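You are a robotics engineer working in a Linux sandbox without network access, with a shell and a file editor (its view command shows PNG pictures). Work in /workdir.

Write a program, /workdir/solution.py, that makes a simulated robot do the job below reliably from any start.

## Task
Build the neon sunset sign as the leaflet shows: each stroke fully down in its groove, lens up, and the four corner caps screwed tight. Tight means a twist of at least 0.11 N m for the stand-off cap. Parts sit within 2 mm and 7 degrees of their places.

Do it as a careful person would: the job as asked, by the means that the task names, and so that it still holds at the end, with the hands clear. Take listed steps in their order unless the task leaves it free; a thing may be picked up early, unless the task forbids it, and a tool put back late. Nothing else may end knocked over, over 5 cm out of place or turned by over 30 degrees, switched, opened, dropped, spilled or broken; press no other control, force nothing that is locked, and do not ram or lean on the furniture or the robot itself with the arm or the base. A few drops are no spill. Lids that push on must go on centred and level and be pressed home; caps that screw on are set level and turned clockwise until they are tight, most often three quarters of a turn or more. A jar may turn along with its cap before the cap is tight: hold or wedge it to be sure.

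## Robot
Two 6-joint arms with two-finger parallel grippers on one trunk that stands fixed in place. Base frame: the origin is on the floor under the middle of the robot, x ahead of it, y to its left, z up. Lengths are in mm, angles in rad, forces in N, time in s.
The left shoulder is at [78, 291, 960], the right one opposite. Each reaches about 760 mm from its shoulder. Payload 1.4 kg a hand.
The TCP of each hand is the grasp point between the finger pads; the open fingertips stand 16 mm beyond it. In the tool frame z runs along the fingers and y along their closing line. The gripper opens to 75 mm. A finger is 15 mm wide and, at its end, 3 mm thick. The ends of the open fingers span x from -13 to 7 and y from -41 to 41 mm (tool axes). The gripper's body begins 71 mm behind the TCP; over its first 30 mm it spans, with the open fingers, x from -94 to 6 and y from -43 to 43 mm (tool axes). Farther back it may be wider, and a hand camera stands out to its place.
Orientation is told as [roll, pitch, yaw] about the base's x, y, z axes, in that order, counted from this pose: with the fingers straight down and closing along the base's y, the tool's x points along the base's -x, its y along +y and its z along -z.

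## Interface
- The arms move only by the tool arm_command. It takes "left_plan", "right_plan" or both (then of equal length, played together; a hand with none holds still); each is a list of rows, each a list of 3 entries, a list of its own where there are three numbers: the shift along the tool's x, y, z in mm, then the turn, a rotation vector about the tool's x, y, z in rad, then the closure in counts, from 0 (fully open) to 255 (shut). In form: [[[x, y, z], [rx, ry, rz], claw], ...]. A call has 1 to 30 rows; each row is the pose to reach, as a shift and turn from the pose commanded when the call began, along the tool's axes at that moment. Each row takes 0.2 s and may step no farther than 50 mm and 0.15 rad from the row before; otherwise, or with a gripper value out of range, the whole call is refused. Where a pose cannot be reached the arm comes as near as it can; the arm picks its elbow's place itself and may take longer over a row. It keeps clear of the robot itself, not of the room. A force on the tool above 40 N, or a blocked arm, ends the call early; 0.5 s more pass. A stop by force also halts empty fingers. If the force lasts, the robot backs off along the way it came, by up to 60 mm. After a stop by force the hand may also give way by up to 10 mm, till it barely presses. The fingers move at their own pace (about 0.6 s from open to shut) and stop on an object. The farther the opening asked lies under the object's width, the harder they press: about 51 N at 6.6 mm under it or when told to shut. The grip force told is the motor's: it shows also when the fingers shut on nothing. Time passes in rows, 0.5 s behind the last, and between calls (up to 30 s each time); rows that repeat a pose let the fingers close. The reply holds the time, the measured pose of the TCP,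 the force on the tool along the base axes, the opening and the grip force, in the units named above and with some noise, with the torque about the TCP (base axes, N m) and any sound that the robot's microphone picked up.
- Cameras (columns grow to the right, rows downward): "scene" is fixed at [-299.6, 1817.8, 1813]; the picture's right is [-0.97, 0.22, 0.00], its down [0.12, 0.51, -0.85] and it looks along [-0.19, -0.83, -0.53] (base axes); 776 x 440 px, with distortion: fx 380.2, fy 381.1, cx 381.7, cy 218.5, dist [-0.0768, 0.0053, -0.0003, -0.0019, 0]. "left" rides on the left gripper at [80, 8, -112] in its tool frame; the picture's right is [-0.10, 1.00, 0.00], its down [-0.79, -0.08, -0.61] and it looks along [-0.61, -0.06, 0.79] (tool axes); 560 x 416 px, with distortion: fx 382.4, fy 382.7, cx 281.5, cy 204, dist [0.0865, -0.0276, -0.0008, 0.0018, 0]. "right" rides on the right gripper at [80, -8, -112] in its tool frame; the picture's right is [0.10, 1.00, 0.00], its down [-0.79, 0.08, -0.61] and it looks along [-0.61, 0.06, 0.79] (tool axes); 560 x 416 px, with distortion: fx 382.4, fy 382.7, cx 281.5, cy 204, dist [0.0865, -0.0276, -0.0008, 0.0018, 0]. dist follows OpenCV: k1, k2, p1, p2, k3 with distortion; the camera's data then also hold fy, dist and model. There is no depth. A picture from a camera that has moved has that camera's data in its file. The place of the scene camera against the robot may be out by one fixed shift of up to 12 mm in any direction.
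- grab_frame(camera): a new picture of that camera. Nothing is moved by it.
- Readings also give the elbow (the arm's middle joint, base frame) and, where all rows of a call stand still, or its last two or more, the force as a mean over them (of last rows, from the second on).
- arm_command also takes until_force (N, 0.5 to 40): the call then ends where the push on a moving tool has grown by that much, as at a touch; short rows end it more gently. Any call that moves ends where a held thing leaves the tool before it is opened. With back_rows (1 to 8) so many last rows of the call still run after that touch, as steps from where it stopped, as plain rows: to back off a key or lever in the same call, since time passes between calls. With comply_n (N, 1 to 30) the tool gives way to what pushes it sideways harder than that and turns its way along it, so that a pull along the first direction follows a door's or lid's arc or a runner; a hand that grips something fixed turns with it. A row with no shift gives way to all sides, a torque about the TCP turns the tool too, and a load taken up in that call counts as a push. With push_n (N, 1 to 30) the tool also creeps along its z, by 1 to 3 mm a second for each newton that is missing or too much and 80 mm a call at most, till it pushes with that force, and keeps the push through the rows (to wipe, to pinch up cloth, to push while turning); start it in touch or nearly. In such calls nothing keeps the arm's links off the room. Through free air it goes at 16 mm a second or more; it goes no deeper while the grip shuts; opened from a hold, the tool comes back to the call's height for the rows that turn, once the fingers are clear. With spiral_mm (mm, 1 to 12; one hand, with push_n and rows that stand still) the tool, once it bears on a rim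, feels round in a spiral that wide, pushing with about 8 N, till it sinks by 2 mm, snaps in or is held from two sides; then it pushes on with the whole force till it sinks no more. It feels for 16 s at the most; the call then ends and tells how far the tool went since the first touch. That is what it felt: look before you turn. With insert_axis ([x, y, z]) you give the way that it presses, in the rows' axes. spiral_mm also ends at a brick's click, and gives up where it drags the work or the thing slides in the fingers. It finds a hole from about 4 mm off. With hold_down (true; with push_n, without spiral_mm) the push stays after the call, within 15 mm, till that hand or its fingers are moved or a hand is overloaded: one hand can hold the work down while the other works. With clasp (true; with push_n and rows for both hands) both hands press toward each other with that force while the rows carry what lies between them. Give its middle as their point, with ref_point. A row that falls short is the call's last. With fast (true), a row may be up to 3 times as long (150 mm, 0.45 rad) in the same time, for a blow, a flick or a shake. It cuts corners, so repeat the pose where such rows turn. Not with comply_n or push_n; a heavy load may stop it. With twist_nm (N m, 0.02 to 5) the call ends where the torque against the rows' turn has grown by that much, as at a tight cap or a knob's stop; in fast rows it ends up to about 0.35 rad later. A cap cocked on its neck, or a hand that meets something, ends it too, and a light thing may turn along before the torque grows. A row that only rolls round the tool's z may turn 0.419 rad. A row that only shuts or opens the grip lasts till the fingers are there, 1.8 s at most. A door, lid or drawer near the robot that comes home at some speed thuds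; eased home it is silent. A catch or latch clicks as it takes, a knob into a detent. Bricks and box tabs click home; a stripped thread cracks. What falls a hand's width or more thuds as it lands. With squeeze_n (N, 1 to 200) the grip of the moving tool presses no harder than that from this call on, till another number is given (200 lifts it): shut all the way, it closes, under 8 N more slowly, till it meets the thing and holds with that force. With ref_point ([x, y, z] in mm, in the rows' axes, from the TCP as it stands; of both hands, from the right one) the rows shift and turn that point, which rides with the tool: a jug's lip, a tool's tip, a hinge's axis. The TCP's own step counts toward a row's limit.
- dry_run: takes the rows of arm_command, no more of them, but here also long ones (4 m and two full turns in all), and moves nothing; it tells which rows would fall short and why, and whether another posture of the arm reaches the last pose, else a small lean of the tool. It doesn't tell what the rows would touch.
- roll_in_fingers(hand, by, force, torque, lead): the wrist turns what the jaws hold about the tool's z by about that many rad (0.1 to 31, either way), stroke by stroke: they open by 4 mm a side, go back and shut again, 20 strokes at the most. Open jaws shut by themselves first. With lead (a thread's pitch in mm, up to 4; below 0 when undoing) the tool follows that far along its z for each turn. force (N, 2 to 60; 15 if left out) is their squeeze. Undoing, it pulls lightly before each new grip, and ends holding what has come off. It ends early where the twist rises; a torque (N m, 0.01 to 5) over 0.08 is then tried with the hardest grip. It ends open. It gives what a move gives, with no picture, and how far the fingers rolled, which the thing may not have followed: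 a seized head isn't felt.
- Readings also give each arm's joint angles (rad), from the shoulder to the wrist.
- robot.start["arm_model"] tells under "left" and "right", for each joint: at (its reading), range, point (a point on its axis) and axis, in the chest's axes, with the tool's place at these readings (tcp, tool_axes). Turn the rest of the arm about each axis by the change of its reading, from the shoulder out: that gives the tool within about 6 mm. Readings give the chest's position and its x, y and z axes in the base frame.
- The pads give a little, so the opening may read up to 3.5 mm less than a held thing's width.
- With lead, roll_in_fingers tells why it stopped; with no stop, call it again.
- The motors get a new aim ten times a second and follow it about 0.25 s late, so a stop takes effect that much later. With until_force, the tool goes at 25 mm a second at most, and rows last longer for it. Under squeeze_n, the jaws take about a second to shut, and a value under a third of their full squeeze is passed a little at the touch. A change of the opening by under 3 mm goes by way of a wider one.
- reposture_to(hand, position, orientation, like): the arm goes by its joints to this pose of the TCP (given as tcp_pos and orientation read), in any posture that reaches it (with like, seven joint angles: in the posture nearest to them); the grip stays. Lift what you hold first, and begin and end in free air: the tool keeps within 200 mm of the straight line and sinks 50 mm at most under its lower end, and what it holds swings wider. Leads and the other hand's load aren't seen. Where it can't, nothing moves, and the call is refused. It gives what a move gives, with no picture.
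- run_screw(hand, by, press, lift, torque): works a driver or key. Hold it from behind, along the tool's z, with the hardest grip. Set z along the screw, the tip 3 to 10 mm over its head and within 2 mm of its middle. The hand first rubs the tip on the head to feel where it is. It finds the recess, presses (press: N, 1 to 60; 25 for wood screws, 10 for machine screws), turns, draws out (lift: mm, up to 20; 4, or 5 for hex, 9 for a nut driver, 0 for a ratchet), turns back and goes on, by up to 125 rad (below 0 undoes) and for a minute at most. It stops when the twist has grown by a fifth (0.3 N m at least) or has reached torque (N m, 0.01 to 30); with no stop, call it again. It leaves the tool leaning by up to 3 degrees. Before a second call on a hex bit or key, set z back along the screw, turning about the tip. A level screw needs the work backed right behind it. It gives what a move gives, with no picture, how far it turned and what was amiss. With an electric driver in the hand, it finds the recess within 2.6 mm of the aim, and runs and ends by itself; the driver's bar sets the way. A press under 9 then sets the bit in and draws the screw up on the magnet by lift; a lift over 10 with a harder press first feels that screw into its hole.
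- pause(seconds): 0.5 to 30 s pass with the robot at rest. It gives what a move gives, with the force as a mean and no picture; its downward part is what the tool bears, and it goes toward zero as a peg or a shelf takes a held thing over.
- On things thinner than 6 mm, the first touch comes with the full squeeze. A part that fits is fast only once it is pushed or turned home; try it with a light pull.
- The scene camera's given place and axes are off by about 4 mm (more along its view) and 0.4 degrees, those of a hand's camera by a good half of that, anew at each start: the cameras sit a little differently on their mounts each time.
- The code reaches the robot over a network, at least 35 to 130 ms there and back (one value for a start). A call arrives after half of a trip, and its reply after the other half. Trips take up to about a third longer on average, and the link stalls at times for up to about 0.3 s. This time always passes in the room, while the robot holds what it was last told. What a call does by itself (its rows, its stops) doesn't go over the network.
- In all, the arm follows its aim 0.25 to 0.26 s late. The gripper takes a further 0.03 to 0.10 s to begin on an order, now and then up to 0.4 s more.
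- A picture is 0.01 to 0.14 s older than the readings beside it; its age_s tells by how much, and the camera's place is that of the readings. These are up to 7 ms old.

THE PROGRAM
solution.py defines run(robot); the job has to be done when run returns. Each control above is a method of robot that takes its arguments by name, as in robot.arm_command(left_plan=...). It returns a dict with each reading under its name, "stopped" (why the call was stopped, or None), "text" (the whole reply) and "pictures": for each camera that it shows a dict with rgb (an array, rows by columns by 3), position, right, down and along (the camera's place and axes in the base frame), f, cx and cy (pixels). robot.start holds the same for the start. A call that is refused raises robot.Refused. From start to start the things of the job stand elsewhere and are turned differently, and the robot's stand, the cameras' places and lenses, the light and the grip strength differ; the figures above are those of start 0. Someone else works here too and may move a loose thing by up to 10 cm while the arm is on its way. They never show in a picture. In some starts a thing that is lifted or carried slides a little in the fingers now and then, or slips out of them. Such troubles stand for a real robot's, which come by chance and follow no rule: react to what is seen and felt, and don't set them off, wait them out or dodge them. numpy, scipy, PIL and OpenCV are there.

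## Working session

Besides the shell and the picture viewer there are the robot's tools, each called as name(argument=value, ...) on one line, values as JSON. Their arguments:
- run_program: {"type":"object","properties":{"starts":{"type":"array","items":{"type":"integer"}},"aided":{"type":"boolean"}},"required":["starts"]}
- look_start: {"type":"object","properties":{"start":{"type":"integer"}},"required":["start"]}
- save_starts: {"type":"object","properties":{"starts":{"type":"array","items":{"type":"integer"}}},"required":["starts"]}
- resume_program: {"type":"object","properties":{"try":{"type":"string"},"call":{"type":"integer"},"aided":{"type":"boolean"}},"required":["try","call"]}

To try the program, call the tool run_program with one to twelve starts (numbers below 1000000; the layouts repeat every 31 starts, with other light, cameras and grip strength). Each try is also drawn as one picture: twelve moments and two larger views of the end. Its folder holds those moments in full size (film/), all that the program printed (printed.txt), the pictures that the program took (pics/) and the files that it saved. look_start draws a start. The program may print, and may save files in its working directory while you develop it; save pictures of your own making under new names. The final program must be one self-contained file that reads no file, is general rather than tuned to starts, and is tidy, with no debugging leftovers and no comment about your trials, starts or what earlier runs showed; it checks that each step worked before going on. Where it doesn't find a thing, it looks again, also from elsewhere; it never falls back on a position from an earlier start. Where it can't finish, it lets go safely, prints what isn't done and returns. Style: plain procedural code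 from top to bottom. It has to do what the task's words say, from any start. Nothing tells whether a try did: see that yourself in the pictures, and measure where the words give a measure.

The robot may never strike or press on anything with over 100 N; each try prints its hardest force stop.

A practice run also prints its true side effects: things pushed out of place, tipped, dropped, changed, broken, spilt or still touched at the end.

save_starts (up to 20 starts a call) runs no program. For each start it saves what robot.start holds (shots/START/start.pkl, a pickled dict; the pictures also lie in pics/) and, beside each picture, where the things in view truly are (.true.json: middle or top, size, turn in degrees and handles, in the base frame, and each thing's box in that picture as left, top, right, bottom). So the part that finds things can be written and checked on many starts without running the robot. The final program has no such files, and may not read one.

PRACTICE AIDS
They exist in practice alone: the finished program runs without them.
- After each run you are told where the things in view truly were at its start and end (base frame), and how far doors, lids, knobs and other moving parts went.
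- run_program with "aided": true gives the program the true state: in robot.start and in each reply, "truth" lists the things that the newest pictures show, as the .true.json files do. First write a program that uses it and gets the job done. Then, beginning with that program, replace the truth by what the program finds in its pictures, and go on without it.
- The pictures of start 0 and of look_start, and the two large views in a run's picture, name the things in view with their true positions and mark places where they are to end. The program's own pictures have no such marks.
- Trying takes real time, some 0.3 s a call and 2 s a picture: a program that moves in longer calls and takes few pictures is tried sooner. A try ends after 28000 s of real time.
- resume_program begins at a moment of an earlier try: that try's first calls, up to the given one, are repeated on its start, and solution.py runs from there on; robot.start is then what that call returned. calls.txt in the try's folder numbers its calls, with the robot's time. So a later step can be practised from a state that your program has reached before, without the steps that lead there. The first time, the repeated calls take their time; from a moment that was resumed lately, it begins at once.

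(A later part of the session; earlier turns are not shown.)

```bash
cd /workdir/dev; cat src/p7_c_board.py src/p7_a_look.py src/p4_motion.py
```

```text
# ---------------------------------------------------------------- moving the board

EASY_RADIUS, NEAREST_STUD, STUD_OPENING = 503.0, 275.0, 24.0
STUD_POINTS = np.c_[STUDS, np.zeros(4)]


def hover(hand, goal, claw=None):
    """Brings the held thing, or else the TCP, over the board to goal(), and measures the board from there."""
    for attempt in range(3):
        WORLD['board'], held = levelled(WORLD['board'], BOARD_Z), ARM[hand]['held']
        if not held:
            park(OTHER[hand])
            travel(hand, within_reach(hand, goal()), claw)
        elif not carry(hand, goal()):
            return False
        view = look(hand)
        if held:
            see_grip(view)
        if see_board(view, goal()[:3, 3], held_pixels(view)) or attempt == 2:
            return True
        locate_board(hand)


def board_distance(A, B):
    """How far the studs lie apart, in the mean, between poses of the board."""
    return norm(STUD_POINTS @ np.swapaxes((A - B)[..., :3, :3], -1, -2) + (A - B)[..., None, :3, 3]).mean(-1)


def gap_to_board(boards, thing):
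    """How far a thing lies outside of the board at these poses."""
    points = apply(thing['pose'], MESHES[thing['kind']][::2, ::5].reshape(-1, 3))
    local = (points - boards[..., None, :3, 3]) @ boards[..., :3, :2]
    return (np.abs(local) - BOARD_HALF).max(-1).min(-1)


def board_goal():
    """The best place for the board: its studs in easy reach, and no loose thing shut in by it."""
    board, maps = levelled(WORLD['board'], BOARD_Z), height_maps()
    boards = np.array([board] + [flat_pose(board[0, 3] + x, board[1, 3] + y, BOARD_Z, yaw_of(board) + yaw)
                                 for x in range(-225, 76, 15) for y in range(-180, 181, 15)
                                 for yaw in np.radians(range(-48, 49, 8))])
    studs = STUD_POINTS @ np.swapaxes(boards[:, :3, :3], 1, 2) + boards[:, None, :3, 3]
    radii = np.minimum(*[norm((studs - SHOULDER[hand])[..., :2]) for hand in HANDS])
    costs = np.maximum(radii - EASY_RADIUS, 0).sum(1) / 10
    rim = box_points((*-BOARD_HALF - 20, 0), (*BOARD_HALF + 20, 1), 30)[::2]
    cells = np.rint(cells_of(rim @ np.swapaxes(boards[:, :3, :3], 1, 2) + boards[:, None, :3, 3]))
    fits = at_pixels(WORLD['table'] & (WORLD['fixtures'] <= TABLE_Z), cells).all(1) & (studs[..., 0].min(1) > NEAREST_STUD)
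    costs[1:] += np.where(fits, 3 + board_distance(boards, board) / 60, np.inf)[1:]
    for thing in WORLD['things']:
        close = gap_to_board(boards, thing) < 34
        if thing['askew']:
            continue
        if close[0] and not can_pick(thing, maps):
            costs += 25 * close
        else:
            costs[1:] += 0.6 * close[1:]
    return boards[costs.argmin()]


def dragged(board, stud, shift):
    """Where the board comes to lie when one of its studs is drawn by this shift."""
    for _ in range(8):
        lever = np.cross([0, 0, 1], board[:3, :3] @ STUD_POINTS[stud]) / norm(STUDS[stud])
        slide = np.linalg.solve(np.eye(3) + np.outer(lever, lever), shift / 8)
        board = flat_pose(*board[:3, 3] + slide, yaw_of(board) + lever @ slide / norm(STUDS[stud]))
    return board


def pull_board(goal):
    """Draws the board by a bare stud toward a pose; False if no pull would bring it nearer."""
    board, maps, table, pulls = levelled(WORLD['board'], BOARD_Z), height_maps(), GRASPS['cap'], []
    for stud in set(range(len(STUDS))) - WORLD['capped']:
        shift = apply(goal, STUD_POINTS[stud]) - apply(board, STUD_POINTS[stud])
        shift *= min(1, 75 / (norm(shift) + 1e-6))
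        gain = board_distance(board, goal) - board_distance(dragged(board, stud, shift), goal)
        holds = shifted(table['pose'], stud_place(stud) - [0, 0, 1.5])
        for hand in HANDS if gain > 4 else ():
            costs = table['cost'] + pose_costs(hand, holds, np.full(len(holds), STUD_OPENING), maps) + pose_costs(
                hand, shifted(holds, shift), np.full(len(holds), 8), (WORLD['fixtures'],) * 2)
            pulls.append((costs.min() - gain / 6, stud, hand, costs.argmin(), shift.tolist()))
    cost, stud, hand, grasp, shift = min(pulls, default=[np.inf] * 5)
    if not np.isfinite(cost):
        return False

    def hold():
        return shifted(table['pose'][grasp], stud_place(stud) - [0, 0, 1.5])

    log('PULL', stud, hand, np.array(shift), 'tilt', round(math.degrees(TILTS[grasp % len(TILTS)])))  #DBG
    hover(hand, lambda: raised(hold(), 24), claw_for(STUD_OPENING))
    if board_distance(levelled(WORLD['board'], BOARD_Z), board) > 15:
        return True
    settle(hand, hold(), 2.5, 1.8, 0.04, 4)
    lag = lag_of(hand)
    set_grip(hand, 0, squeeze_n=30)
    start = tool(hand)
    if 2 < ARM[hand]['width'] < 9:
        path = [shifted(start, share * np.array(shift)) for share in np.linspace(0, 1, 12)]
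        drive(hand, [pushing(hand, T, apply(T, TIP), 4 * unit(np.array(shift)), lag) for T in path])
    log('  pulled', ARM[hand]['width'], apply(tool(hand), TIP) - apply(start, TIP), WORLD['reply'][hand + '_force'])  #DBG
    WORLD['board'] = dragged(board, stud, (apply(tool(hand), TIP) - apply(start, TIP)) * [1, 1, 0])
    log('  foreseen', WORLD['board'][:2, 3], math.degrees(yaw_of(WORLD['board'])))  #DBG
    let_go(hand, STUD_OPENING - 6)
    locate_board(hand)
    return True


def arrange_board():
    """Moves the board where that is needed, having cleared its way; False if it stays where it is."""
    locate_board()
    start, goal = levelled(WORLD['board'], BOARD_Z), board_goal()
    log('ARRANGE', start[:2, 3], math.degrees(yaw_of(start)), goal[:2, 3], math.degrees(yaw_of(goal)))  #DBG
    if board_distance(start, goal) < 10:
        return False
    boards = np.array([blend(start, goal, share) for share in np.linspace(0, 1, 6)])
    way, stuck = np.max([board_footprint(T, 25) for T in boards], 0), []
    for _ in range(2 * len(WORLD['things'])):
        things = [thing for thing in WORLD['things'] if not any(thing is other for other in stuck)
                  and gap_to_board(boards, thing).min() < min(32, gap_to_board(start, thing) - 3)]
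        if not things:
            break
        if not move_away(things[0], way):
            stuck.append(things[0])
    for _ in range(10):
        if board_distance(levelled(WORLD['board'], BOARD_Z), goal) < 12 or not pull_board(goal):
            break
    return board_distance(levelled(WORLD['board'], BOARD_Z), start) > 8


def fetch(kind, finish):
    """Gets a thing into a hand that can bring it to its goal, at the cost finish(hand, maps); the hand, or None."""
    arranged = False
    for _ in range(14):
        fallen = known('fallen ray') if kind == 'ray' else []
        if fallen:
            if not (stand_up(fallen[0]) or rake(fallen[0]) or arrange_board()):
                return None
            continue
        if not known(kind):
            if not search(kind, WORLD['board'][:3, 3]):
                return None
            continue
        askew = [thing for thing in known(kind) if thing['askew']]
        maps = height_maps(without=askew)
        costs = {hand: finish(hand, maps) for hand in HANDS}
        awkward = min((costs[hand] + GRASPS[kind]['cost']).min() for hand in HANDS) > 7
        plan = plan_for(askew or known(kind), costs)
        log('PLAN', kind, plan and (plan['hand'], round(float(plan['cost']), 1), plan['thing']['pose'][:3, 3].round().tolist(), 'tilt', round(math.degrees(TILTS[plan['grasp'] % len(TILTS)])), 'skew', int(plan['skew']), plan['place'][:2, 3].tolist() if 'place' in plan else ''))  #DBG
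        if (plan is None or awkward and not askew) and not arranged:
            arranged = True
            if arrange_board():
                continue
        if plan is None:
            if not any(rake(thing) for thing in known(kind) if not can_pick(thing, maps)):
                return None
        elif pick(plan):
            if 'place' not in plan:
                return plan['hand']
            put_down(plan['hand'], plan['place'])
    return None

# ---------------------------------------------------------------- looking again

def known(kind):
    return [thing for thing in WORLD['things'] if thing['kind'] == kind]


def forget(thing):
    WORLD['things'] = [other for other in WORLD['things'] if other is not thing]


def nearer_hand(point):
    return min(HANDS, key=lambda hand: norm(point - SHOULDER[hand]))


def visit(hand, T):
    """A view from this pose, with the other arm out of the way."""
    park(OTHER[hand])
    travel(hand, T, SHUT)
    return look(hand)


def views_of(point, distance, first=None):
    """Views of a point, one after the other, from ever other sides."""
    first = first or nearer_hand(point)
    for hand, roll, tilt in ((first, 0, 0), (first, 60, 10), (OTHER[first], 0, 10), (first, -60, 10)):
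        T = view_pose(hand, point, distance, roll * SIDE[hand], tilt)
        if T is not None:
            yield visit(hand, T)


def close_views(hand, T, degrees):
    """Close views of a thing at the pose T from about these directions in its frame, then from farther off."""
    maps, poses = height_maps(), []
    for off in np.radians([0, 25, -25, 50, -50]):
        for yaw in yaw_of(T) + np.radians(degrees) + off:
            for tilt in np.radians([15, 25, 33]):
                at = tool_pose(T[:3, 3] + [-12 * math.cos(yaw), -12 * math.sin(yaw), 62], yaw, tilt)
                if ease(hand, at) > 0.03 and clearance(maps, at, hand_points(hand, 50)) > 15:
                    poses.append((3 * abs(off) + norm(turn_of(inverse(tool(hand)) @ at)), yaw, at))
                    break
    while poses:
        _, yaw, at = min(poses, key=lambda entry: entry[0])
        poses = [entry for entry in poses if abs(wrap(entry[1] - yaw)) > 0.6]
        park(OTHER[hand])
        travel(hand, at, claw_for(50))
        yield look(hand)
    yield from views_of(T[:3, 3], 220)


def loose_pixels(view):
    """The free pixels less those of the strokes and caps that are in place."""
    board, mask = WORLD['board'], view['free'].copy()
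    for groove in WORLD['filled']:
        mask[silhouette(view, GROOVES[groove][0], board @ seat_of(groove), 3) > 0] = 0
    for stud in WORLD['capped']:
        mask[silhouette(view, 'cap', pose(stud_place(stud) + [0, 0, 2]), 5) > 0] = 0
    return mask


def without_grooves(view, mask):
    """A mask less the empty grooves, whose floors look like white strokes."""
    mask = mask.copy()
    for groove, (kind, *_) in enumerate(GROOVES):
        pixels = project(view, apply(WORLD['board'] @ seat_of(groove), MESHES[kind][:, [1, 9]] + [0, 0, 1]))
        if groove not in WORLD['filled'] and at_pixels(view['free'], pixels).any():
            cv2.polylines(mask, [np.int32(pixels[:, 0]), np.int32(pixels[:, 1])], False, 0, 3)
            cv2.fillPoly(mask, [np.int32(np.vstack([pixels[:, 0], pixels[::-1, 1]]))], 0)
    return mask


def take_in(view, kind):
    """Notes a thing of this kind that the view shows and that isn't known yet; True if there is one."""
    mask, beside_board = loose_pixels(view), off_board(view)
    loose = dict(view, free=without_grooves(view, mask) if COLOUR_OF[kind] == 'white' else mask)
    kinds = [other for other, colour in COLOUR_OF.items() if colour == COLOUR_OF[kind]]
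    wanted = kinds if COLOUR_OF[kind] == 'yellow' else [kind]
    fits = (find_things(loose, kinds, TABLE_Z, lambda place: on_open_table(place) and beside_board(place))
            + find_things(loose, kinds, BOARD_Z, lambda place: not beside_board(place)))
    log('  take_in', kind, [(f['kind'], f['pose'][:3, 3].round().tolist(), round(float(f['score']), 2)) for f in fits])  #DBG
    new = [fit for fit in fits if fit['kind'] in wanted and fit['score'] > 0.42
           and all(norm((fit['pose'] - thing['pose'])[:2, 3]) > 13 for other in wanted for thing in known(other))]
    if new:
        fit = max(new, key=lambda fit: fit['score'])
        on_board = fit['pose'][2, 3] > TABLE_Z + 15
        WORLD['things'].append(new_thing(fit['kind'], levelled(fit['pose'], BOARD_Z if on_board else TABLE_Z), on_board))
    return bool(new)


def search(kind, near):
    """Looks for a missing thing, first near a place and then all over the table."""
    log('SEARCH', kind, near)  #DBG
    if any(take_in(view, kind) for view in views_of(near, 270)):
        return True
    locate_board()
    poses = [(hand, polar_pose(hand, *spot)) for hand in HANDS for spot in SURVEY]
    poses.sort(key=lambda entry: (entry[0] != nearer_hand(near), norm(entry[1][:2, 3] - near[:2]) // 150))
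    return any(take_in(visit(hand, T), kind) for hand, T in poses)


def see_board(view, near, hidden=0):
    """Measures where the board lies as this hand sees it in this posture; False if it isn't seen."""
    board, about = WORLD['board'], pose((near[0], near[1], BOARD_Z))
    view = dict(view, free=view['free'] & (1 - hidden))
    fit = fit_board(view, inverse(view['camera']) @ board,
                    stiffness=stiffness_about(board, about, (3, 3, 1.0, 0.004, 0.004, 0.02)))
    if fit:  #DBG
        d = inverse(about) @ view['camera'] @ fit['relative'] @ inverse(board) @ about  #DBG
        log('  board', d[:3, 3], np.degrees(turn_of(d)), fit['hits'], fit['share'])  #DBG
    if not fit or fit['hits'] < 30 or fit['share'] < 0.52:
        return False
    WORLD['board'] = view['camera'] @ fit['relative']
    return True


def locate_board(hand=None):
    """Finds the board anew, from views of the whole of it; False if it isn't found."""
    board = WORLD['board']
    for count, view in enumerate(views_of(board[:3, 3], 280, hand)):
        view = dict(view, free=view['free'] & (1 - held_pixels(view)))
        fit = search_board(view, board[:2, 3], 135, yaw_of(board) + np.radians(np.arange(-45, 46, 3)) * (1 + count // 2))
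        T = fit and view['camera'] @ fit['relative']
        log('  locate', fit and (fit['hits'], round(float(fit['share']), 2), T[:3, 3].round(1).tolist(), round(math.degrees(yaw_of(T)), 1), round(lean_of(T), 1)), true_board())  #DBG
        if fit and fit['hits'] > 130 and abs(T[2, 3] - BOARD_Z) < 8 and lean_of(T) < 3:
            WORLD['board'] = levelled(T, BOARD_Z)
            return True
    return False

# ---------------------------------------------------------------- moving

SHUT = 255


def claw_for(width):
    return int(np.clip(round(SHUT * (1 - width / FULL_OPENING)), 0, SHUT))


def take_readings(reply):
    for hand in HANDS:
        T = pose(reply[hand + '_tcp_pos'])
        T[:3, :3] = Rotation.from_euler('xyz', reply[hand + '_orientation']).as_matrix() @ FINGERS_DOWN
        ARM[hand].update(read=T, joints=backward(hand, T), width=reply[hand + '_width'])
    WORLD['time'] = reply['t']  #DBG
    WORLD['reply'] = {k: v for k, v in reply.items() if k not in ('pictures', 'truth')}  #DBG


def tool(hand):
    """Where the TCP is."""
    return true_pose(hand, ARM[hand]['joints'])


def aim(hand):
    """Where the TCP was last told to be."""
    return true_pose(hand, backward(hand, ARM[hand]['aim']))


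def within_a_row(A, B):
    step = inverse(A) @ B
    return max(norm(step[:3, 3]) / 48, norm(turn_of(step)) / 0.14)


def drive(hand, path, claw=None, **options):
    """Plays a list of true poses; True where it ran to its end."""
    arm = ARM[hand]
    arm['claw'] = arm['claw'] if claw is None else claw
    aims, rows = [arm['aim']] + list(forward(hand, readings_for(hand, np.array(path)))), []
    for A, B in zip(aims, aims[1:]):
        count = max(1, math.ceil(within_a_row(A, B) / (3 if options.get('fast') else 1)))
        rows += [blend(A, B, (i + 1) / count) for i in range(count)]
    while rows:
        steps = [inverse(arm['aim']) @ T for T in rows[:30]]
        count = next((i for i, step in enumerate(steps) if norm(turn_of(step)) > 2.7), len(steps))
        plan = [[step[:3, 3].tolist(), turn_of(step).tolist(), arm['claw']] for step in steps[:count]]
        arm['aim'], rows = rows[count - 1], rows[count:]
        reply = WORLD['robot'].arm_command(**{hand + '_plan': plan}, **options)
        take_readings(reply)
        trace('drive', reply, plan)  #DBG
        if reply['stopped'] or 'out of reach' in reply['text']:
            log('STOPPED', reply['stopped'])  #DBG
            arm.update(aim=arm['read'], adrift=True)
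            return False
    return True


def anchor(hand):
    """After a stop the arm's own aim isn't known; in free air this sets it anew."""
    arm, robot = ARM[hand], WORLD['robot']
    if arm['adrift']:
        angles = Rotation.from_matrix(arm['aim'][:3, :3] @ FINGERS_DOWN).as_euler('xyz')
        try:
            reply = robot.reposture_to(hand=hand, position=arm['aim'][:3, 3].tolist(), orientation=angles.tolist(),
                                       like=np.insert(arm['joints'], 2, 0).tolist())
        except robot.Refused:
            log('REFUSED anchor')  #DBG
            return
        take_readings(reply)
        trace('anchor', reply, None)  #DBG
        arm['adrift'] = False


def set_grip(hand, width, **options):
    return drive(hand, [aim(hand)], claw_for(width), **options)


def unload(hand):
    """Takes the push off the tool, so that it doesn't jump when it lets go."""
    drive(hand, [blend(aim(hand), tool(hand), 0.6), tool(hand), tool(hand)])


def rise(hand, height):
    return drive(hand, [within_reach(hand, raised(tool(hand), share * height + 4)) for share in (0.3, 1)])


def lag_of(hand):
    """How far the joints' aims lie beyond the joints."""
    return backward(hand, ARM[hand]['aim']) - ARM[hand]['joints']


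def pushing(hand, T, point, force, lag):
    """The aim at which the soft arm, with its tool held at the pose T, pushes with a force at a point."""
    joints = readings_for(hand, T)
    local = inverse(true_pose(hand, joints)) @ [*point, 1]
    levers = (true_pose(hand, joints + 0.001 * np.eye(6)) @ local)[:, :3] - point
    joints = joints + lag + levers @ force / JOINT_STIFFNESS
    joints[2] = max(joints[2], STRAIGHTEST_ELBOW)
    return true_pose(hand, np.clip(joints, JOINT_LOW + 0.01, JOINT_HIGH - 0.01))


def miss_of(hand, goal):
    """How far the fingertips are from their place at the goal, and the turn that is left."""
    now = tool(hand)
    return apply(goal, TIP) - apply(now, TIP), turn_of(goal @ inverse(now))


def settle(hand, goal, level, height, turn=0.02, tries=6):
    """Creeps up to a pose until it is within these distances of it, sideways and in height."""
    for attempt in range(tries + 1):
        shift, twist = miss_of(hand, goal)
        log('  settle', shift, np.degrees(twist))  #DBG
        beside = norm(shift[:2]) > level or norm(twist) > turn
        if attempt == tries or not beside and abs(shift[2]) < height:
            return not beside and abs(shift[2]) < height
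        # Small corrections to the side would upset the height, through the joints' friction.
        end = goal if beside or norm(shift) > 8 else raised(tool(hand), shift[2])
        start, end = aim(hand), pushing(hand, end, end[:3, 3], np.zeros(3), lag_of(hand))
        shares = (0.35, 0.62, 0.82, 0.94, 1) if norm(shift) > 8 else (0.5, 0.85, 1)
        if not drive(hand, [blend(start, end, share) for share in shares]):
            return False


def look(hand):
    """A new view from this hand's camera."""
    reply = WORLD['robot'].grab_frame(camera=hand)
    view = make_view(hand, reply['pictures'][hand], ARM[hand]['joints'], ARM[hand]['width'])
    WORLD['truth'] = reply.get('truth')  #DBG
    keep_view(view, reply['pictures'][hand])  #DBG
    return view


def swing(hand, start, end):
    """Poses along the joints' own way from start to end, nowhere lower than the straight line."""
    first, last = readings_for(hand, start), readings_for(hand, end)
    fine = true_pose(hand, first + np.linspace(0, 1, 11)[:, None] * (last - first))
    count = math.ceil(10.5 * max(within_a_row(A, B) for A, B in zip(fine, fine[1:])) + 1e-6)
    shares = np.linspace(0, 1, count + 1)[1:]
    path = true_pose(hand, first + shares[:, None] * (last - first))
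    path[:, 2, 3] = np.maximum(path[:, 2, 3], start[2, 3] + shares * (end[2, 3] - start[2, 3]))
    return list(path)
```

```bash
cd /workdir/dev; cat src/p5_plan.py
```

```text
# ---------------------------------------------------------------- the map of the table

MAP_ORIGIN, MAP_CELL, MAP_SHAPE = np.array([100.0, -800.0]), 2.0, (800, 450)
MAP_POINTS = np.dstack([*np.meshgrid(MAP_ORIGIN[0] + MAP_CELL * np.arange(MAP_SHAPE[1]),
                                     MAP_ORIGIN[1] + MAP_CELL * np.arange(MAP_SHAPE[0])),
                        np.full(MAP_SHAPE, TABLE_Z)])
LEAFLET_HEIGHT, LEAFLET_SLOPE, LEAFLET_DEPTH, CLUTTER_HEIGHT = 265.0, 2.0, 200.0, 45.0
# The plate that carries the arms, with room for a hand's camera to see past its edge.
PLATE = np.float32(np.where((MAP_POINTS[..., 0] < 188) & (np.abs(MAP_POINTS[..., 1]) < 440),
                            np.where(MAP_POINTS[..., 0] < 170, 890, 840), TABLE_Z))


def cells_of(points):
    return (points[..., :2] - MAP_ORIGIN) / MAP_CELL


def disc(radius):
    size = 2 * round(radius / MAP_CELL) + 1
    return cv2.getStructuringElement(cv2.MORPH_ELLIPSE, (size, size))


def board_footprint(board, margin=0.0):
    mask = np.zeros(MAP_SHAPE, np.uint8)
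    corners = (BOARD_HALF + margin) * np.sign(STUDS)
    fill_hull(mask, cells_of(apply(board, np.c_[corners, np.zeros(4)])))
    return mask


def map_table(views):
    """Finds the table's top and what stands on it for good: the leaflet and other clutter."""
    seen, wood, white = np.zeros((3,) + MAP_SHAPE, np.float32)
    for view in views:
        eye, pixels = view['camera'][:3, 3], project(view, MAP_POINTS)
        shown = at_pixels(view['free'], pixels) & (norm(MAP_POINTS[..., :2] - eye[:2]) < 2.2 * (eye[2] - TABLE_Z))
        shown &= (MAP_POINTS - eye) @ view['camera'][:3, 2] > 0
        seen += shown
        wood += shown & at_pixels(colour_mask(view, 'wood'), pixels)
        white += shown & at_pixels(colour_mask(view, 'white'), pixels)
    bare = cv2.morphologyEx(np.uint8(wood > 0), cv2.MORPH_OPEN, disc(12))
    table = np.zeros(MAP_SHAPE, np.uint8)
    fill_hull(table, np.argwhere(bare)[:, ::-1])
    hidden = np.uint8((seen > 0) & (wood == 0)) & (1 - board_footprint(WORLD['board'], 10))
    hidden = cv2.morphologyEx(cv2.morphologyEx(hidden, cv2.MORPH_CLOSE, disc(3)) & table, cv2.MORPH_OPEN, disc(18))
    heights = np.float32(CLUTTER_HEIGHT * hidden)
    count, labels = cv2.connectedComponents(hidden)
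    for label in range(1, count):
        patch = labels == label
        if white[patch].sum() > 0.3 * seen[patch].sum() and patch.any(1).sum() * MAP_CELL > 150:
            behind = MAP_CELL * (np.arange(MAP_SHAPE[1]) - patch.argmax(1)[:, None])
            page = patch.any(1)[:, None] & (behind >= 0) & (behind < LEAFLET_DEPTH)
            heights[page] = np.minimum(20 + LEAFLET_SLOPE * behind[page], LEAFLET_HEIGHT)
    WORLD['fixtures'] = np.maximum(PLATE, TABLE_Z + cv2.dilate(heights, disc(4)))
    WORLD['table'] = table
    WORLD['unseen'] = np.uint8(seen == 0) & table


def draw_thing(heights, kind, T):
    points = apply(T, MESHES[kind])
    corners, top = np.int32(np.rint(cells_of(points) * 16)), float(points[..., 2].max())
    for near, far in zip(corners, corners[1:]):
        cv2.fillConvexPoly(heights, cv2.convexHull(np.vstack([near, far])), top, shift=4)


def height_maps(without=()):
    """The heights of all that stands on the table: as they are, and widened for coarse checks."""
    board = WORLD['board']
    heights = np.maximum(WORLD['fixtures'], np.float32(BOARD_Z * board_footprint(board, 1)))
    for groove in WORLD['filled']:
        draw_thing(heights, GROOVES[groove][0], board @ seat_of(groove))
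    for stud, place in enumerate(STUDS):
        radius, top = (CAP_RADIUS, CAP_HEIGHT + 4) if stud in WORLD['capped'] else (3, STUD_HEIGHT)
        cell = np.rint(cells_of(apply(board, [*place, 0]))).astype(int)
        cv2.circle(heights, cell.tolist(), round(radius / MAP_CELL), BOARD_Z + top, -1)
    for thing in WORLD['things']:
        if not any(thing is other for other in without):
            draw_thing(heights, thing['kind'], thing['pose'])
    return heights, cv2.dilate(heights, disc(8))


def box_points(low, high, spacing):
    """Points on the surface of a box."""
    runs = [np.linspace(a, b, max(2, math.ceil((b - a) / spacing) + 1)) for a, b in zip(low, high)]
    grid = np.stack(np.meshgrid(*runs, indexing='ij'), -1).reshape(-1, 3)
    return grid[(np.isclose(grid, low) | np.isclose(grid, high)).any(1)]


def hand_points(hand, width):
    """Points on the hand at this opening: close together on the fingers' ends, sparse elsewhere."""
    def sections(levels, spacing):
        points = []
        for z in levels:
            front, back, thick = (np.interp(-z, -FINGER[:, 0], FINGER[:, k]) for k in (1, 2, 3))
            points += [(x, side * (width / 2 + y), z) for x in np.linspace(back, front, int((front - back) / spacing) + 2)
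                       for y in (0, thick + 1) for side in (1, -1)]
        return np.array(points)

    y = 8 * SIDE[hand]
    return sections((16, 12, 7, 1, -6), 5), np.vstack([
        sections((-25, -45, -65), 25), box_points((-94, -50, -105), (8, 50, -71), 25),
        box_points((-80, -36, -200), (-8, 36, -130), 36), box_points((75, y - 13, -134), (100, y + 13, -108), 13),
        [(30, y, -110), (55, y, -112)]])


def clearance(maps, poses, points):
    """How high the hand stays, at the least, over all that is under it at these poses."""
    gaps = []
    for heights, cloud, margin in zip(maps, points, (0, 4)):
        places = cloud @ np.swapaxes(poses[..., :3, :3], -1, -2) + poses[..., None, :3, 3]
        cells = np.rint(cells_of(places)).astype(int)
        under = heights[np.clip(cells[..., 1], 0, MAP_SHAPE[0] - 1), np.clip(cells[..., 0], 0, MAP_SHAPE[1] - 1)]
        gaps.append((places[..., 2] - under).min(-1) - margin)
    return np.minimum(*gaps)


# ---------------------------------------------------------------- getting about

CARRY_Z = 816.0


def within_reach(hand, T):
    """The pose T, drawn toward the shoulder and leant as far as is needed to reach it."""
    inward = unit((SHOULDER[hand] - T[:3, 3]) * [1, 1, 0])
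    for _ in range(20):
        if min(true_joints(hand, T)[2], readings_for(hand, T)[2]) > 0.43:
            break
        T = shifted(T, 6 * inward)
    joints = readings_for(hand, T)
    allowed = np.clip(joints, JOINT_LOW + 0.03, JOINT_HIGH - 0.03)
    return T if np.array_equal(joints, allowed) else true_pose(hand, allowed)


def aloft(hand, T, level=CARRY_Z):
    """The pose T with the fingertips raised to at least this level."""
    return within_reach(hand, raised(T, max(0.0, level - apply(T, TIP)[2])))


def drawn_in(hand, T, distance):
    outward = (T[:3, 3] - SHOULDER[hand]) * [1, 1, 0]
    return shifted(T, -unit(outward) * np.clip(norm(outward) - 330, 0, distance))


def travel(hand, goal, claw=None):
    """Goes up, over and down to the goal, round the leaflet if that is in the way."""
    maps, (fine, coarse), held = height_maps(), hand_points(hand, 40), ARM[hand]['held']
    if held:
        fine = np.vstack([fine, apply(held['grip'], MESHES[held['kind']][::2, ::5].reshape(-1, 3))])
    wide = cv2.dilate(maps[1], disc(18))
    start, end = aloft(hand, aim(hand)), aloft(hand, goal)
    if ARM[hand]['adrift']:
        drive(hand, [start])
        anchor(hand)
    ways = []
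    for back, lift in ((0, 0), (0, 30), (60, 0), (130, 10), (220, 30)):
        stops = [start] + [within_reach(hand, raised(drawn_in(hand, T, back), lift)) for T in (start, end)
                           if back or lift] + [end]
        path = np.array([start] + [T for A, B in zip(stops, stops[1:]) for T in swing(hand, A, B)])
        path = np.array([within_reach(hand, T) for T in path])
        poses = np.concatenate([path, (path[1:] + path[:-1]) / 2])
        risk = (np.clip(12 - clearance((wide, wide), poses, (fine, coarse)), 0, 30).sum()
                + 20 * np.clip(8 - clearance(maps, poses, (fine, coarse)), 0, 30).sum())
        ways.append((risk + 15 * len(ways), len(ways), list(path)))
        if min(ways)[0] < 15 * len(ways):
            break
    return drive(hand, min(ways)[2] + [blend(end, goal, 0.7), goal], claw)


def polar_pose(hand, heading, radius, z, tilt):
    """The tool leaning away from its shoulder; headings count outward, in degrees."""
    angle = math.radians(heading) * SIDE[hand]
    place = SHOULDER[hand][:2] + radius * np.array([math.cos(angle), math.sin(angle)])
    return tool_pose((*place, z), angle, math.radians(tilt))


def park(hand):
    rest = polar_pose(hand, 25, 190, 930, 5)
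    return norm((tool(hand) - rest)[:3, 3]) < 30 or travel(hand, rest)


def view_pose(hand, point, distance, roll=0, tilt=0, side=0, maps=None):
    """A pose from which the camera sees this point well, or None; angles are in degrees."""
    heading = math.atan2(point[1] - SHOULDER[hand][1], point[0] - SHOULDER[hand][0])
    for lean in np.radians(tilt + np.array([0, 10, -10, 20, -20, 30])):
        T = pose(turn=(0, 0, heading)) @ pose(turn=(0, -lean, 0)) @ pose(turn=(math.radians(side), 0, 0))
        T[:3, :3] = T[:3, :3] @ pose(turn=(0, 0, math.radians(roll)))[:3, :3] @ FINGERS_DOWN
        sight = T[:3, :3] @ [-math.sin(0.45), 0, math.cos(0.45)]
        T = shifted(T, np.array(point) - sight * distance - T[:3, :3] @ MOUNT[hand][:3, 3])
        if ease(hand, T) > 0.03 and clearance(maps or height_maps(), T, hand_points(hand, 40)) > 15:
            return T
    return None


# ---------------------------------------------------------------- grasps

TILTS = np.radians([-32, -24, -16, -8, 0, 8, 15, 22, 29, 35, 41, 46, 50])
GRIP_HEIGHT = 5.2
PICK_ROOM, RELEASE_ROOM = 11.0, 6.0
# Closing jaws turn a stroke that lies askew between them: degrees, added opening and cost.
SKEWS = [(0, 0, 0), (22, 10, 2.0), (-22, 10, 2.0), (42, 22, 4.0), (-42, 22, 4.0)]


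def hold_at(place, yaw, tilt):
    """The TCP's pose for holding a thing whose foot is at this place."""
    return tool_pose(np.add(place, (0, 0, GRIP_HEIGHT + 5.5 * abs(math.sin(tilt)))), yaw, tilt)


def grasp_table(kind):
    """All grasps of an upright thing: the TCP's poses in its frame, their places, widths and costs."""
    if kind == 'cap':
        holds = [((0, 0), yaw, 2 * CAP_RADIUS, 0) for yaw in np.radians(np.arange(0, 180, 15))]
    else:
        length = line_length(kind)
        distances = length / 2 + 6 * np.arange(-int((length / 2 - 7) / 6), int((length / 2 - 7) / 6) + 1)
        places, tangents = along_line(kind, distances)
        bends = norm(along_line(kind, distances + 6)[1] - along_line(kind, distances - 6)[1])
        off_middle = norm(places - MESHES[kind][:, 5, :2].mean(0))
        holds = [(place, math.atan2(tangent[1], tangent[0]), 8.0, off / 25 + bend)
                 for place, tangent, bend, off in zip(places, tangents, bends, off_middle - off_middle.min()) if bend < 0.38]
        if kind == 'ray':
            holds.append(((0, 0), math.pi / 2, length - 1, 1.0))
    grasps = [(hold_at((*place, 0), yaw + flip, tilt), (*place, 0), width, cost + ((tilt - 0.1) / 0.55) ** 2)
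              for place, yaw, width, cost in holds for flip in (0, math.pi) for tilt in TILTS]
    return dict(zip(('pose', 'place', 'width', 'cost'), map(np.array, zip(*grasps))))


def righting_table():
    """The end-to-end grasps of a fallen ray from which the wrist can turn it upright."""
    holds = [hold_at((0, 0, -2.4), side * math.pi / 2, math.radians(tilt))
             for side, tilt in ((1, -32), (1, -25), (-1, 46), (-1, 42))]
    return {'pose': np.array(holds), 'place': np.zeros((4, 3)), 'width': np.full(4, line_length('ray') - 1),
            'cost': np.array([0, 2.0, 1.0, 2.5])}


GRASPS = {**{kind: grasp_table(kind) for kind in KINDS}, 'fallen ray': righting_table()}


def reach_costs(hand, poses):
    """How awkward these poses are for an arm; inf where it can't reach them."""
    slack = ease(hand, poses)
    return np.where(slack > 0, 0.12 / (np.maximum(slack, 0) + 0.05), np.inf)


def pose_costs(hand, poses, openings, maps):
    """The costs of having the hand at these poses with these openings; inf where it can't be."""
    costs = reach_costs(hand, poses)
    for opening in np.unique(openings):
        chosen = np.isfinite(costs) & (openings == opening)
        if chosen.any():
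            fits = clearance(maps, poses[chosen], hand_points(hand, opening)) > 1
            roomy = clearance(maps, poses[chosen], hand_points(hand, opening + 6)) > 1
            costs[chosen] += np.where(fits, 0.6 * ~roomy, np.inf)
    return costs


def new_thing(kind, T, askew=False):
    """A loose thing; one that may not stand level is askew, and troubles mark grasps that failed."""
    return {'kind': kind, 'pose': T, 'askew': askew, 'moves': 0,
            'troubles': {hand: np.zeros(len(GRASPS[kind]['cost'])) for hand in HANDS}}


def blame(thing, hand, grasp):
    """Makes a grasp, and those like it, less likely to be chosen again."""
    axes = GRASPS[thing['kind']]['pose'][:, :3, :3]
    thing['troubles'][hand] += 1.5 * np.exp(-((axes - axes[grasp]) ** 2).sum((1, 2)) / 0.3)


def skewed(kind, grasp, degrees):
    return turned(GRASPS[kind]['pose'][grasp], (0, 0, math.radians(degrees)), GRASPS[kind]['place'][grasp])


def pick_costs(hand, thing, maps):
    """For each grasp the cost of picking a thing up with it, and the number of the skew it takes."""
    table, costs = GRASPS[thing['kind']], []
    for degrees, wider, extra in SKEWS:
        holds = np.array([skewed(thing['kind'], grasp, degrees) for grasp in range(len(table['pose']))])
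        costs.append(extra + table['cost'] + thing['troubles'][hand] + np.where((table['width'] > 8) & (degrees != 0), np.inf, 0)
                     + pose_costs(hand, thing['pose'] @ holds, table['width'] + PICK_ROOM + wider, maps))
        if np.isfinite(costs[0]).any():
            break
    return np.min(costs, 0), np.argmin(costs, 0)


# ---------------------------------------------------------------- ways into the grooves

# A stroke goes in with one corner of an end first: its pitch and roll for that, and their cost.
LEAD_TILTS = [(math.radians(9), math.radians(14), 0.0), (math.radians(6), math.radians(7), 1.5)]
FOOT_HALF_WIDTH = PROFILE[0, 0]


def leads_of(kind):
    """The ends that can go in first, as frames with x out of the stroke, each with the side that dips."""
    line, leads = MESHES[kind][:, 5, :2], []
    for end, before in ((0, 1), (-1, -2)):
        frame = flat_pose(*line[end], 0, math.atan2(*(line[end] - line[before])[::-1]))
        rest = apply(inverse(frame), MESHES[kind][:, 5] * [1, 1, 0])
        leads += [{'frame': frame, 'side': side} for side in (1, -1)
                  if (-rest @ [0.16, 0.25 * side, 0] >= 0.11 * norm(rest) - 0.01).all()]
    return leads


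LEADS = {kind: leads_of(kind) for kind in LINES}


def led_in(way, place, share=1.0, yaw=0.0):
    """A stroke's pose on its way into a groove, with its lead at a place counted from the groove's mouth."""
    turn = share * np.array([-way['side'] * way['roll'], way['pitch'], 0])
    lift = GROOVE_DEPTH + FOOT_HALF_WIDTH * abs(turn[0])
    return (WORLD['board'] @ way['seat'] @ way['frame'] @ pose(np.add(place, (0, 0, lift)), (0, 0, yaw))
            @ pose(turn=turn) @ inverse(way['frame']))


def ways_into(groove):
    kind, seat = GROOVES[groove][0], seat_of(groove)
    seats = [seat, seat @ pose(turn=(0, 0, math.pi))] if kind in REVERSIBLE else [seat]
    return [dict(lead, seat=seat, pitch=pitch, roll=roll, cost=cost)
            for seat in seats for lead in LEADS[kind] for pitch, roll, cost in LEAD_TILTS]


def pressing_costs(hand, poses, openings, maps):
    """As pose_costs; an arm that is nearly straight can't press with any feeling."""
    return pose_costs(hand, poses, openings, maps) + 12 * np.maximum(1.0 - readings_for(hand, poses)[..., 2], 0)


def way_costs(hand, groove, grasps, maps):
    """The costs of each way into a groove (rows) with each of these grasps (columns)."""
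    table, costs = GRASPS[GROOVES[groove][0]], []
    holds, widths = table['pose'][grasps], table['width'][grasps]
    for way in ways_into(groove):
        level = pressing_costs(hand, led_in(way, (0, 0, -2), 0) @ holds, widths + RELEASE_ROOM, maps)
        tilted = pressing_costs(hand, led_in(way, (-3, 0, 0)) @ holds, widths + 4, maps)
        lever = norm((holds @ [*TIP, 1])[:, :2] - way['frame'][:2, 3])
        costs.append(way['cost'] + np.maximum(level, tilted) + lever / 40)
    return np.array(costs)


def groove_costs(hand, groove, maps):
    """For each grasp, the cost of setting a stroke into its groove with it."""
    return way_costs(hand, groove, slice(None), maps).min(0)


# ---------------------------------------------------------------- ways onto the studs

def stud_place(stud):
    return apply(WORLD['board'], [*STUDS[stud], 0])


def turning_way(hand, stud, maps):
    """The tool's tilt, middle heading and sweep with which a hand turns a stud's cap best; or None."""
    place = stud_place(stud)
    yaws = math.atan2(*(place - SHOULDER[hand])[1::-1]) + np.radians(np.arange(-120, 121, 4))
    ways = []
    for tilt in TILTS[TILTS >= 0]:
        poses = np.array([hold_at(place + [0, 0, 3], yaw, tilt) for yaw in yaws])
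        fine = (ease(hand, poses) > 0.04) & (clearance(maps, poses, hand_points(hand, 2 * CAP_RADIUS + 8)) > 1)
        edges = np.nonzero(np.diff(np.r_[0, fine, 0]))[0]
        for first, last in zip(yaws[edges[::2]], yaws[edges[1::2] - 1]):
            ways.append({'tilt': tilt, 'middle': (first + last) / 2, 'sweep': min(last - first, 2.6)})
    best = max(ways, key=lambda way: way['sweep'] - 0.4 * way['tilt'], default=None)
    return best if best and best['sweep'] > 0.3 else None


def heading_of(T):
    """The heading that a tool with a level closing line leans along."""
    return np.arctan2(-T[..., 0, 1], T[..., 1, 1])


def stud_costs(hand, stud, maps):
    """For each grasp, the cost of setting a cap onto a stud with it."""
    table, way = GRASPS['cap'], turning_way(hand, stud, maps)
    if way is None:
        return np.full(len(table['cost']), np.inf)
    caps = np.array([flat_pose(*stud_place(stud) + [0, 0, 5], way['middle'] - own) for own in heading_of(table['pose'])])
    return pose_costs(hand, caps @ table['pose'], table['width'] + RELEASE_ROOM, maps) + 3 / way['sweep']


# ---------------------------------------------------------------- plans

def free_places(kind, maps, avoid=None):
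    """Poses at which a thing can be set down on the open table, and how cramped each one is."""
    free = WORLD['table'] & (1 - WORLD['unseen']) & np.uint8(maps[0] <= TABLE_Z)
    room = MAP_CELL * cv2.distanceTransform(free if avoid is None else free & (1 - avoid), cv2.DIST_L2, 5)
    spots = MAP_POINTS[::12, ::12][room[::12, ::12] > 12]
    spots = spots[np.argsort(np.max([norm(spots - SHOULDER[hand]) for hand in HANDS], 0))][:260]
    yaws = [0] if kind == 'cap' else np.radians(np.arange(0, 360, 20))
    poses = np.array([flat_pose(*spot, yaw) for spot in spots for yaw in yaws]).reshape(-1, 4, 4)
    outline = MESHES[kind][0] if kind == 'cap' else MESHES[kind][:, [1, 9]].reshape(-1, 3)
    cells = np.rint(cells_of(outline @ np.swapaxes(poses[:, :3, :3], 1, 2) + poses[:, None, :3, 3])).astype(int)
    least = room[np.clip(cells[..., 1], 0, MAP_SHAPE[0] - 1), np.clip(cells[..., 0], 0, MAP_SHAPE[1] - 1)].min(1)
    return poses[least > 20], 25 / np.minimum(least[least > 20], 45)


def best_legs(kind, places, costs, maps=None):
    """For each place the cheapest of both hands' few best grasps there: costs, hands and grasps."""
    table, legs = GRASPS[kind], []
    for hand in HANDS:
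        for grasp in np.argsort(costs[hand])[:12]:
            if np.isfinite(costs[hand][grasp]):
                poses = places @ table['pose'][grasp]
                there = (reach_costs(hand, poses) if maps is None else
                         pose_costs(hand, poses, np.full(len(poses), table['width'][grasp] + PICK_ROOM), maps))
                legs.append((costs[hand][grasp] + there, hand, grasp))
    if not legs:
        return np.full(len(places), np.inf), None, None
    totals, hands, grasps = map(np.array, zip(*legs))
    return totals.min(0), hands[totals.argmin(0)], grasps[totals.argmin(0)]


def staging_plan(thing, first, second, avoid=None):
    """The best place on the table between a first and a second grasp, by their costs for each hand."""
    kind, maps = thing['kind'], height_maps(without=[thing])
    places, cramped = free_places(kind, maps, avoid)
    if not len(places):
        return None
    rough = cramped + sum(best_legs(kind, places, costs)[0] for costs in (first, second))
    chosen = np.argsort(rough)[:300]
    there, hands, grasps = best_legs(kind, places[chosen], first, maps)
    onward = best_legs(kind, places[chosen], second, maps)[0]
    best = np.argmin(cramped[chosen] + there + onward)
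    if not np.isfinite(there[best] + onward[best]):
        return None
    return {'cost': there[best] + onward[best], 'onward': onward[best], 'hand': str(hands[best]),
            'grasp': grasps[best], 'place': places[chosen[best]]}


def plan_for(things, finish):
    """The next move for one of these things: to its goal, or to a place from where it can get there."""
    kind, maps, plans, picks = things[0]['kind'], height_maps(), [], []
    for thing in things:
        picks.append({hand: pick_costs(hand, thing, maps) for hand in HANDS})
        for hand, (costs, skews) in picks[-1].items():
            total = costs + finish[hand] + (np.inf if thing['askew'] else 0)
            plans.append({'cost': total.min(), 'thing': thing, 'hand': hand, 'grasp': total.argmin(),
                          'skew': skews[total.argmin()]})
    best = min(plans, key=lambda plan: plan['cost'])
    onward = {hand: finish[hand] + GRASPS[kind]['cost'] for hand in HANDS}
    if best['cost'] < min(costs.min() for costs in onward.values()) + 3.5 + 3 * best['thing']['moves']:
        return best
    staged = []
    for thing, pick in zip(things, picks):
        plan = staging_plan(thing, {hand: pick[hand][0] for hand in HANDS}, onward)
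        if plan and plan['onward'] < best['cost'] - 2:
            staged.append(dict(plan, thing=thing, skew=pick[plan['hand']][1][plan['grasp']]))
    return min(staged, key=lambda plan: plan['cost'], default=best if np.isfinite(best['cost']) else None)
```

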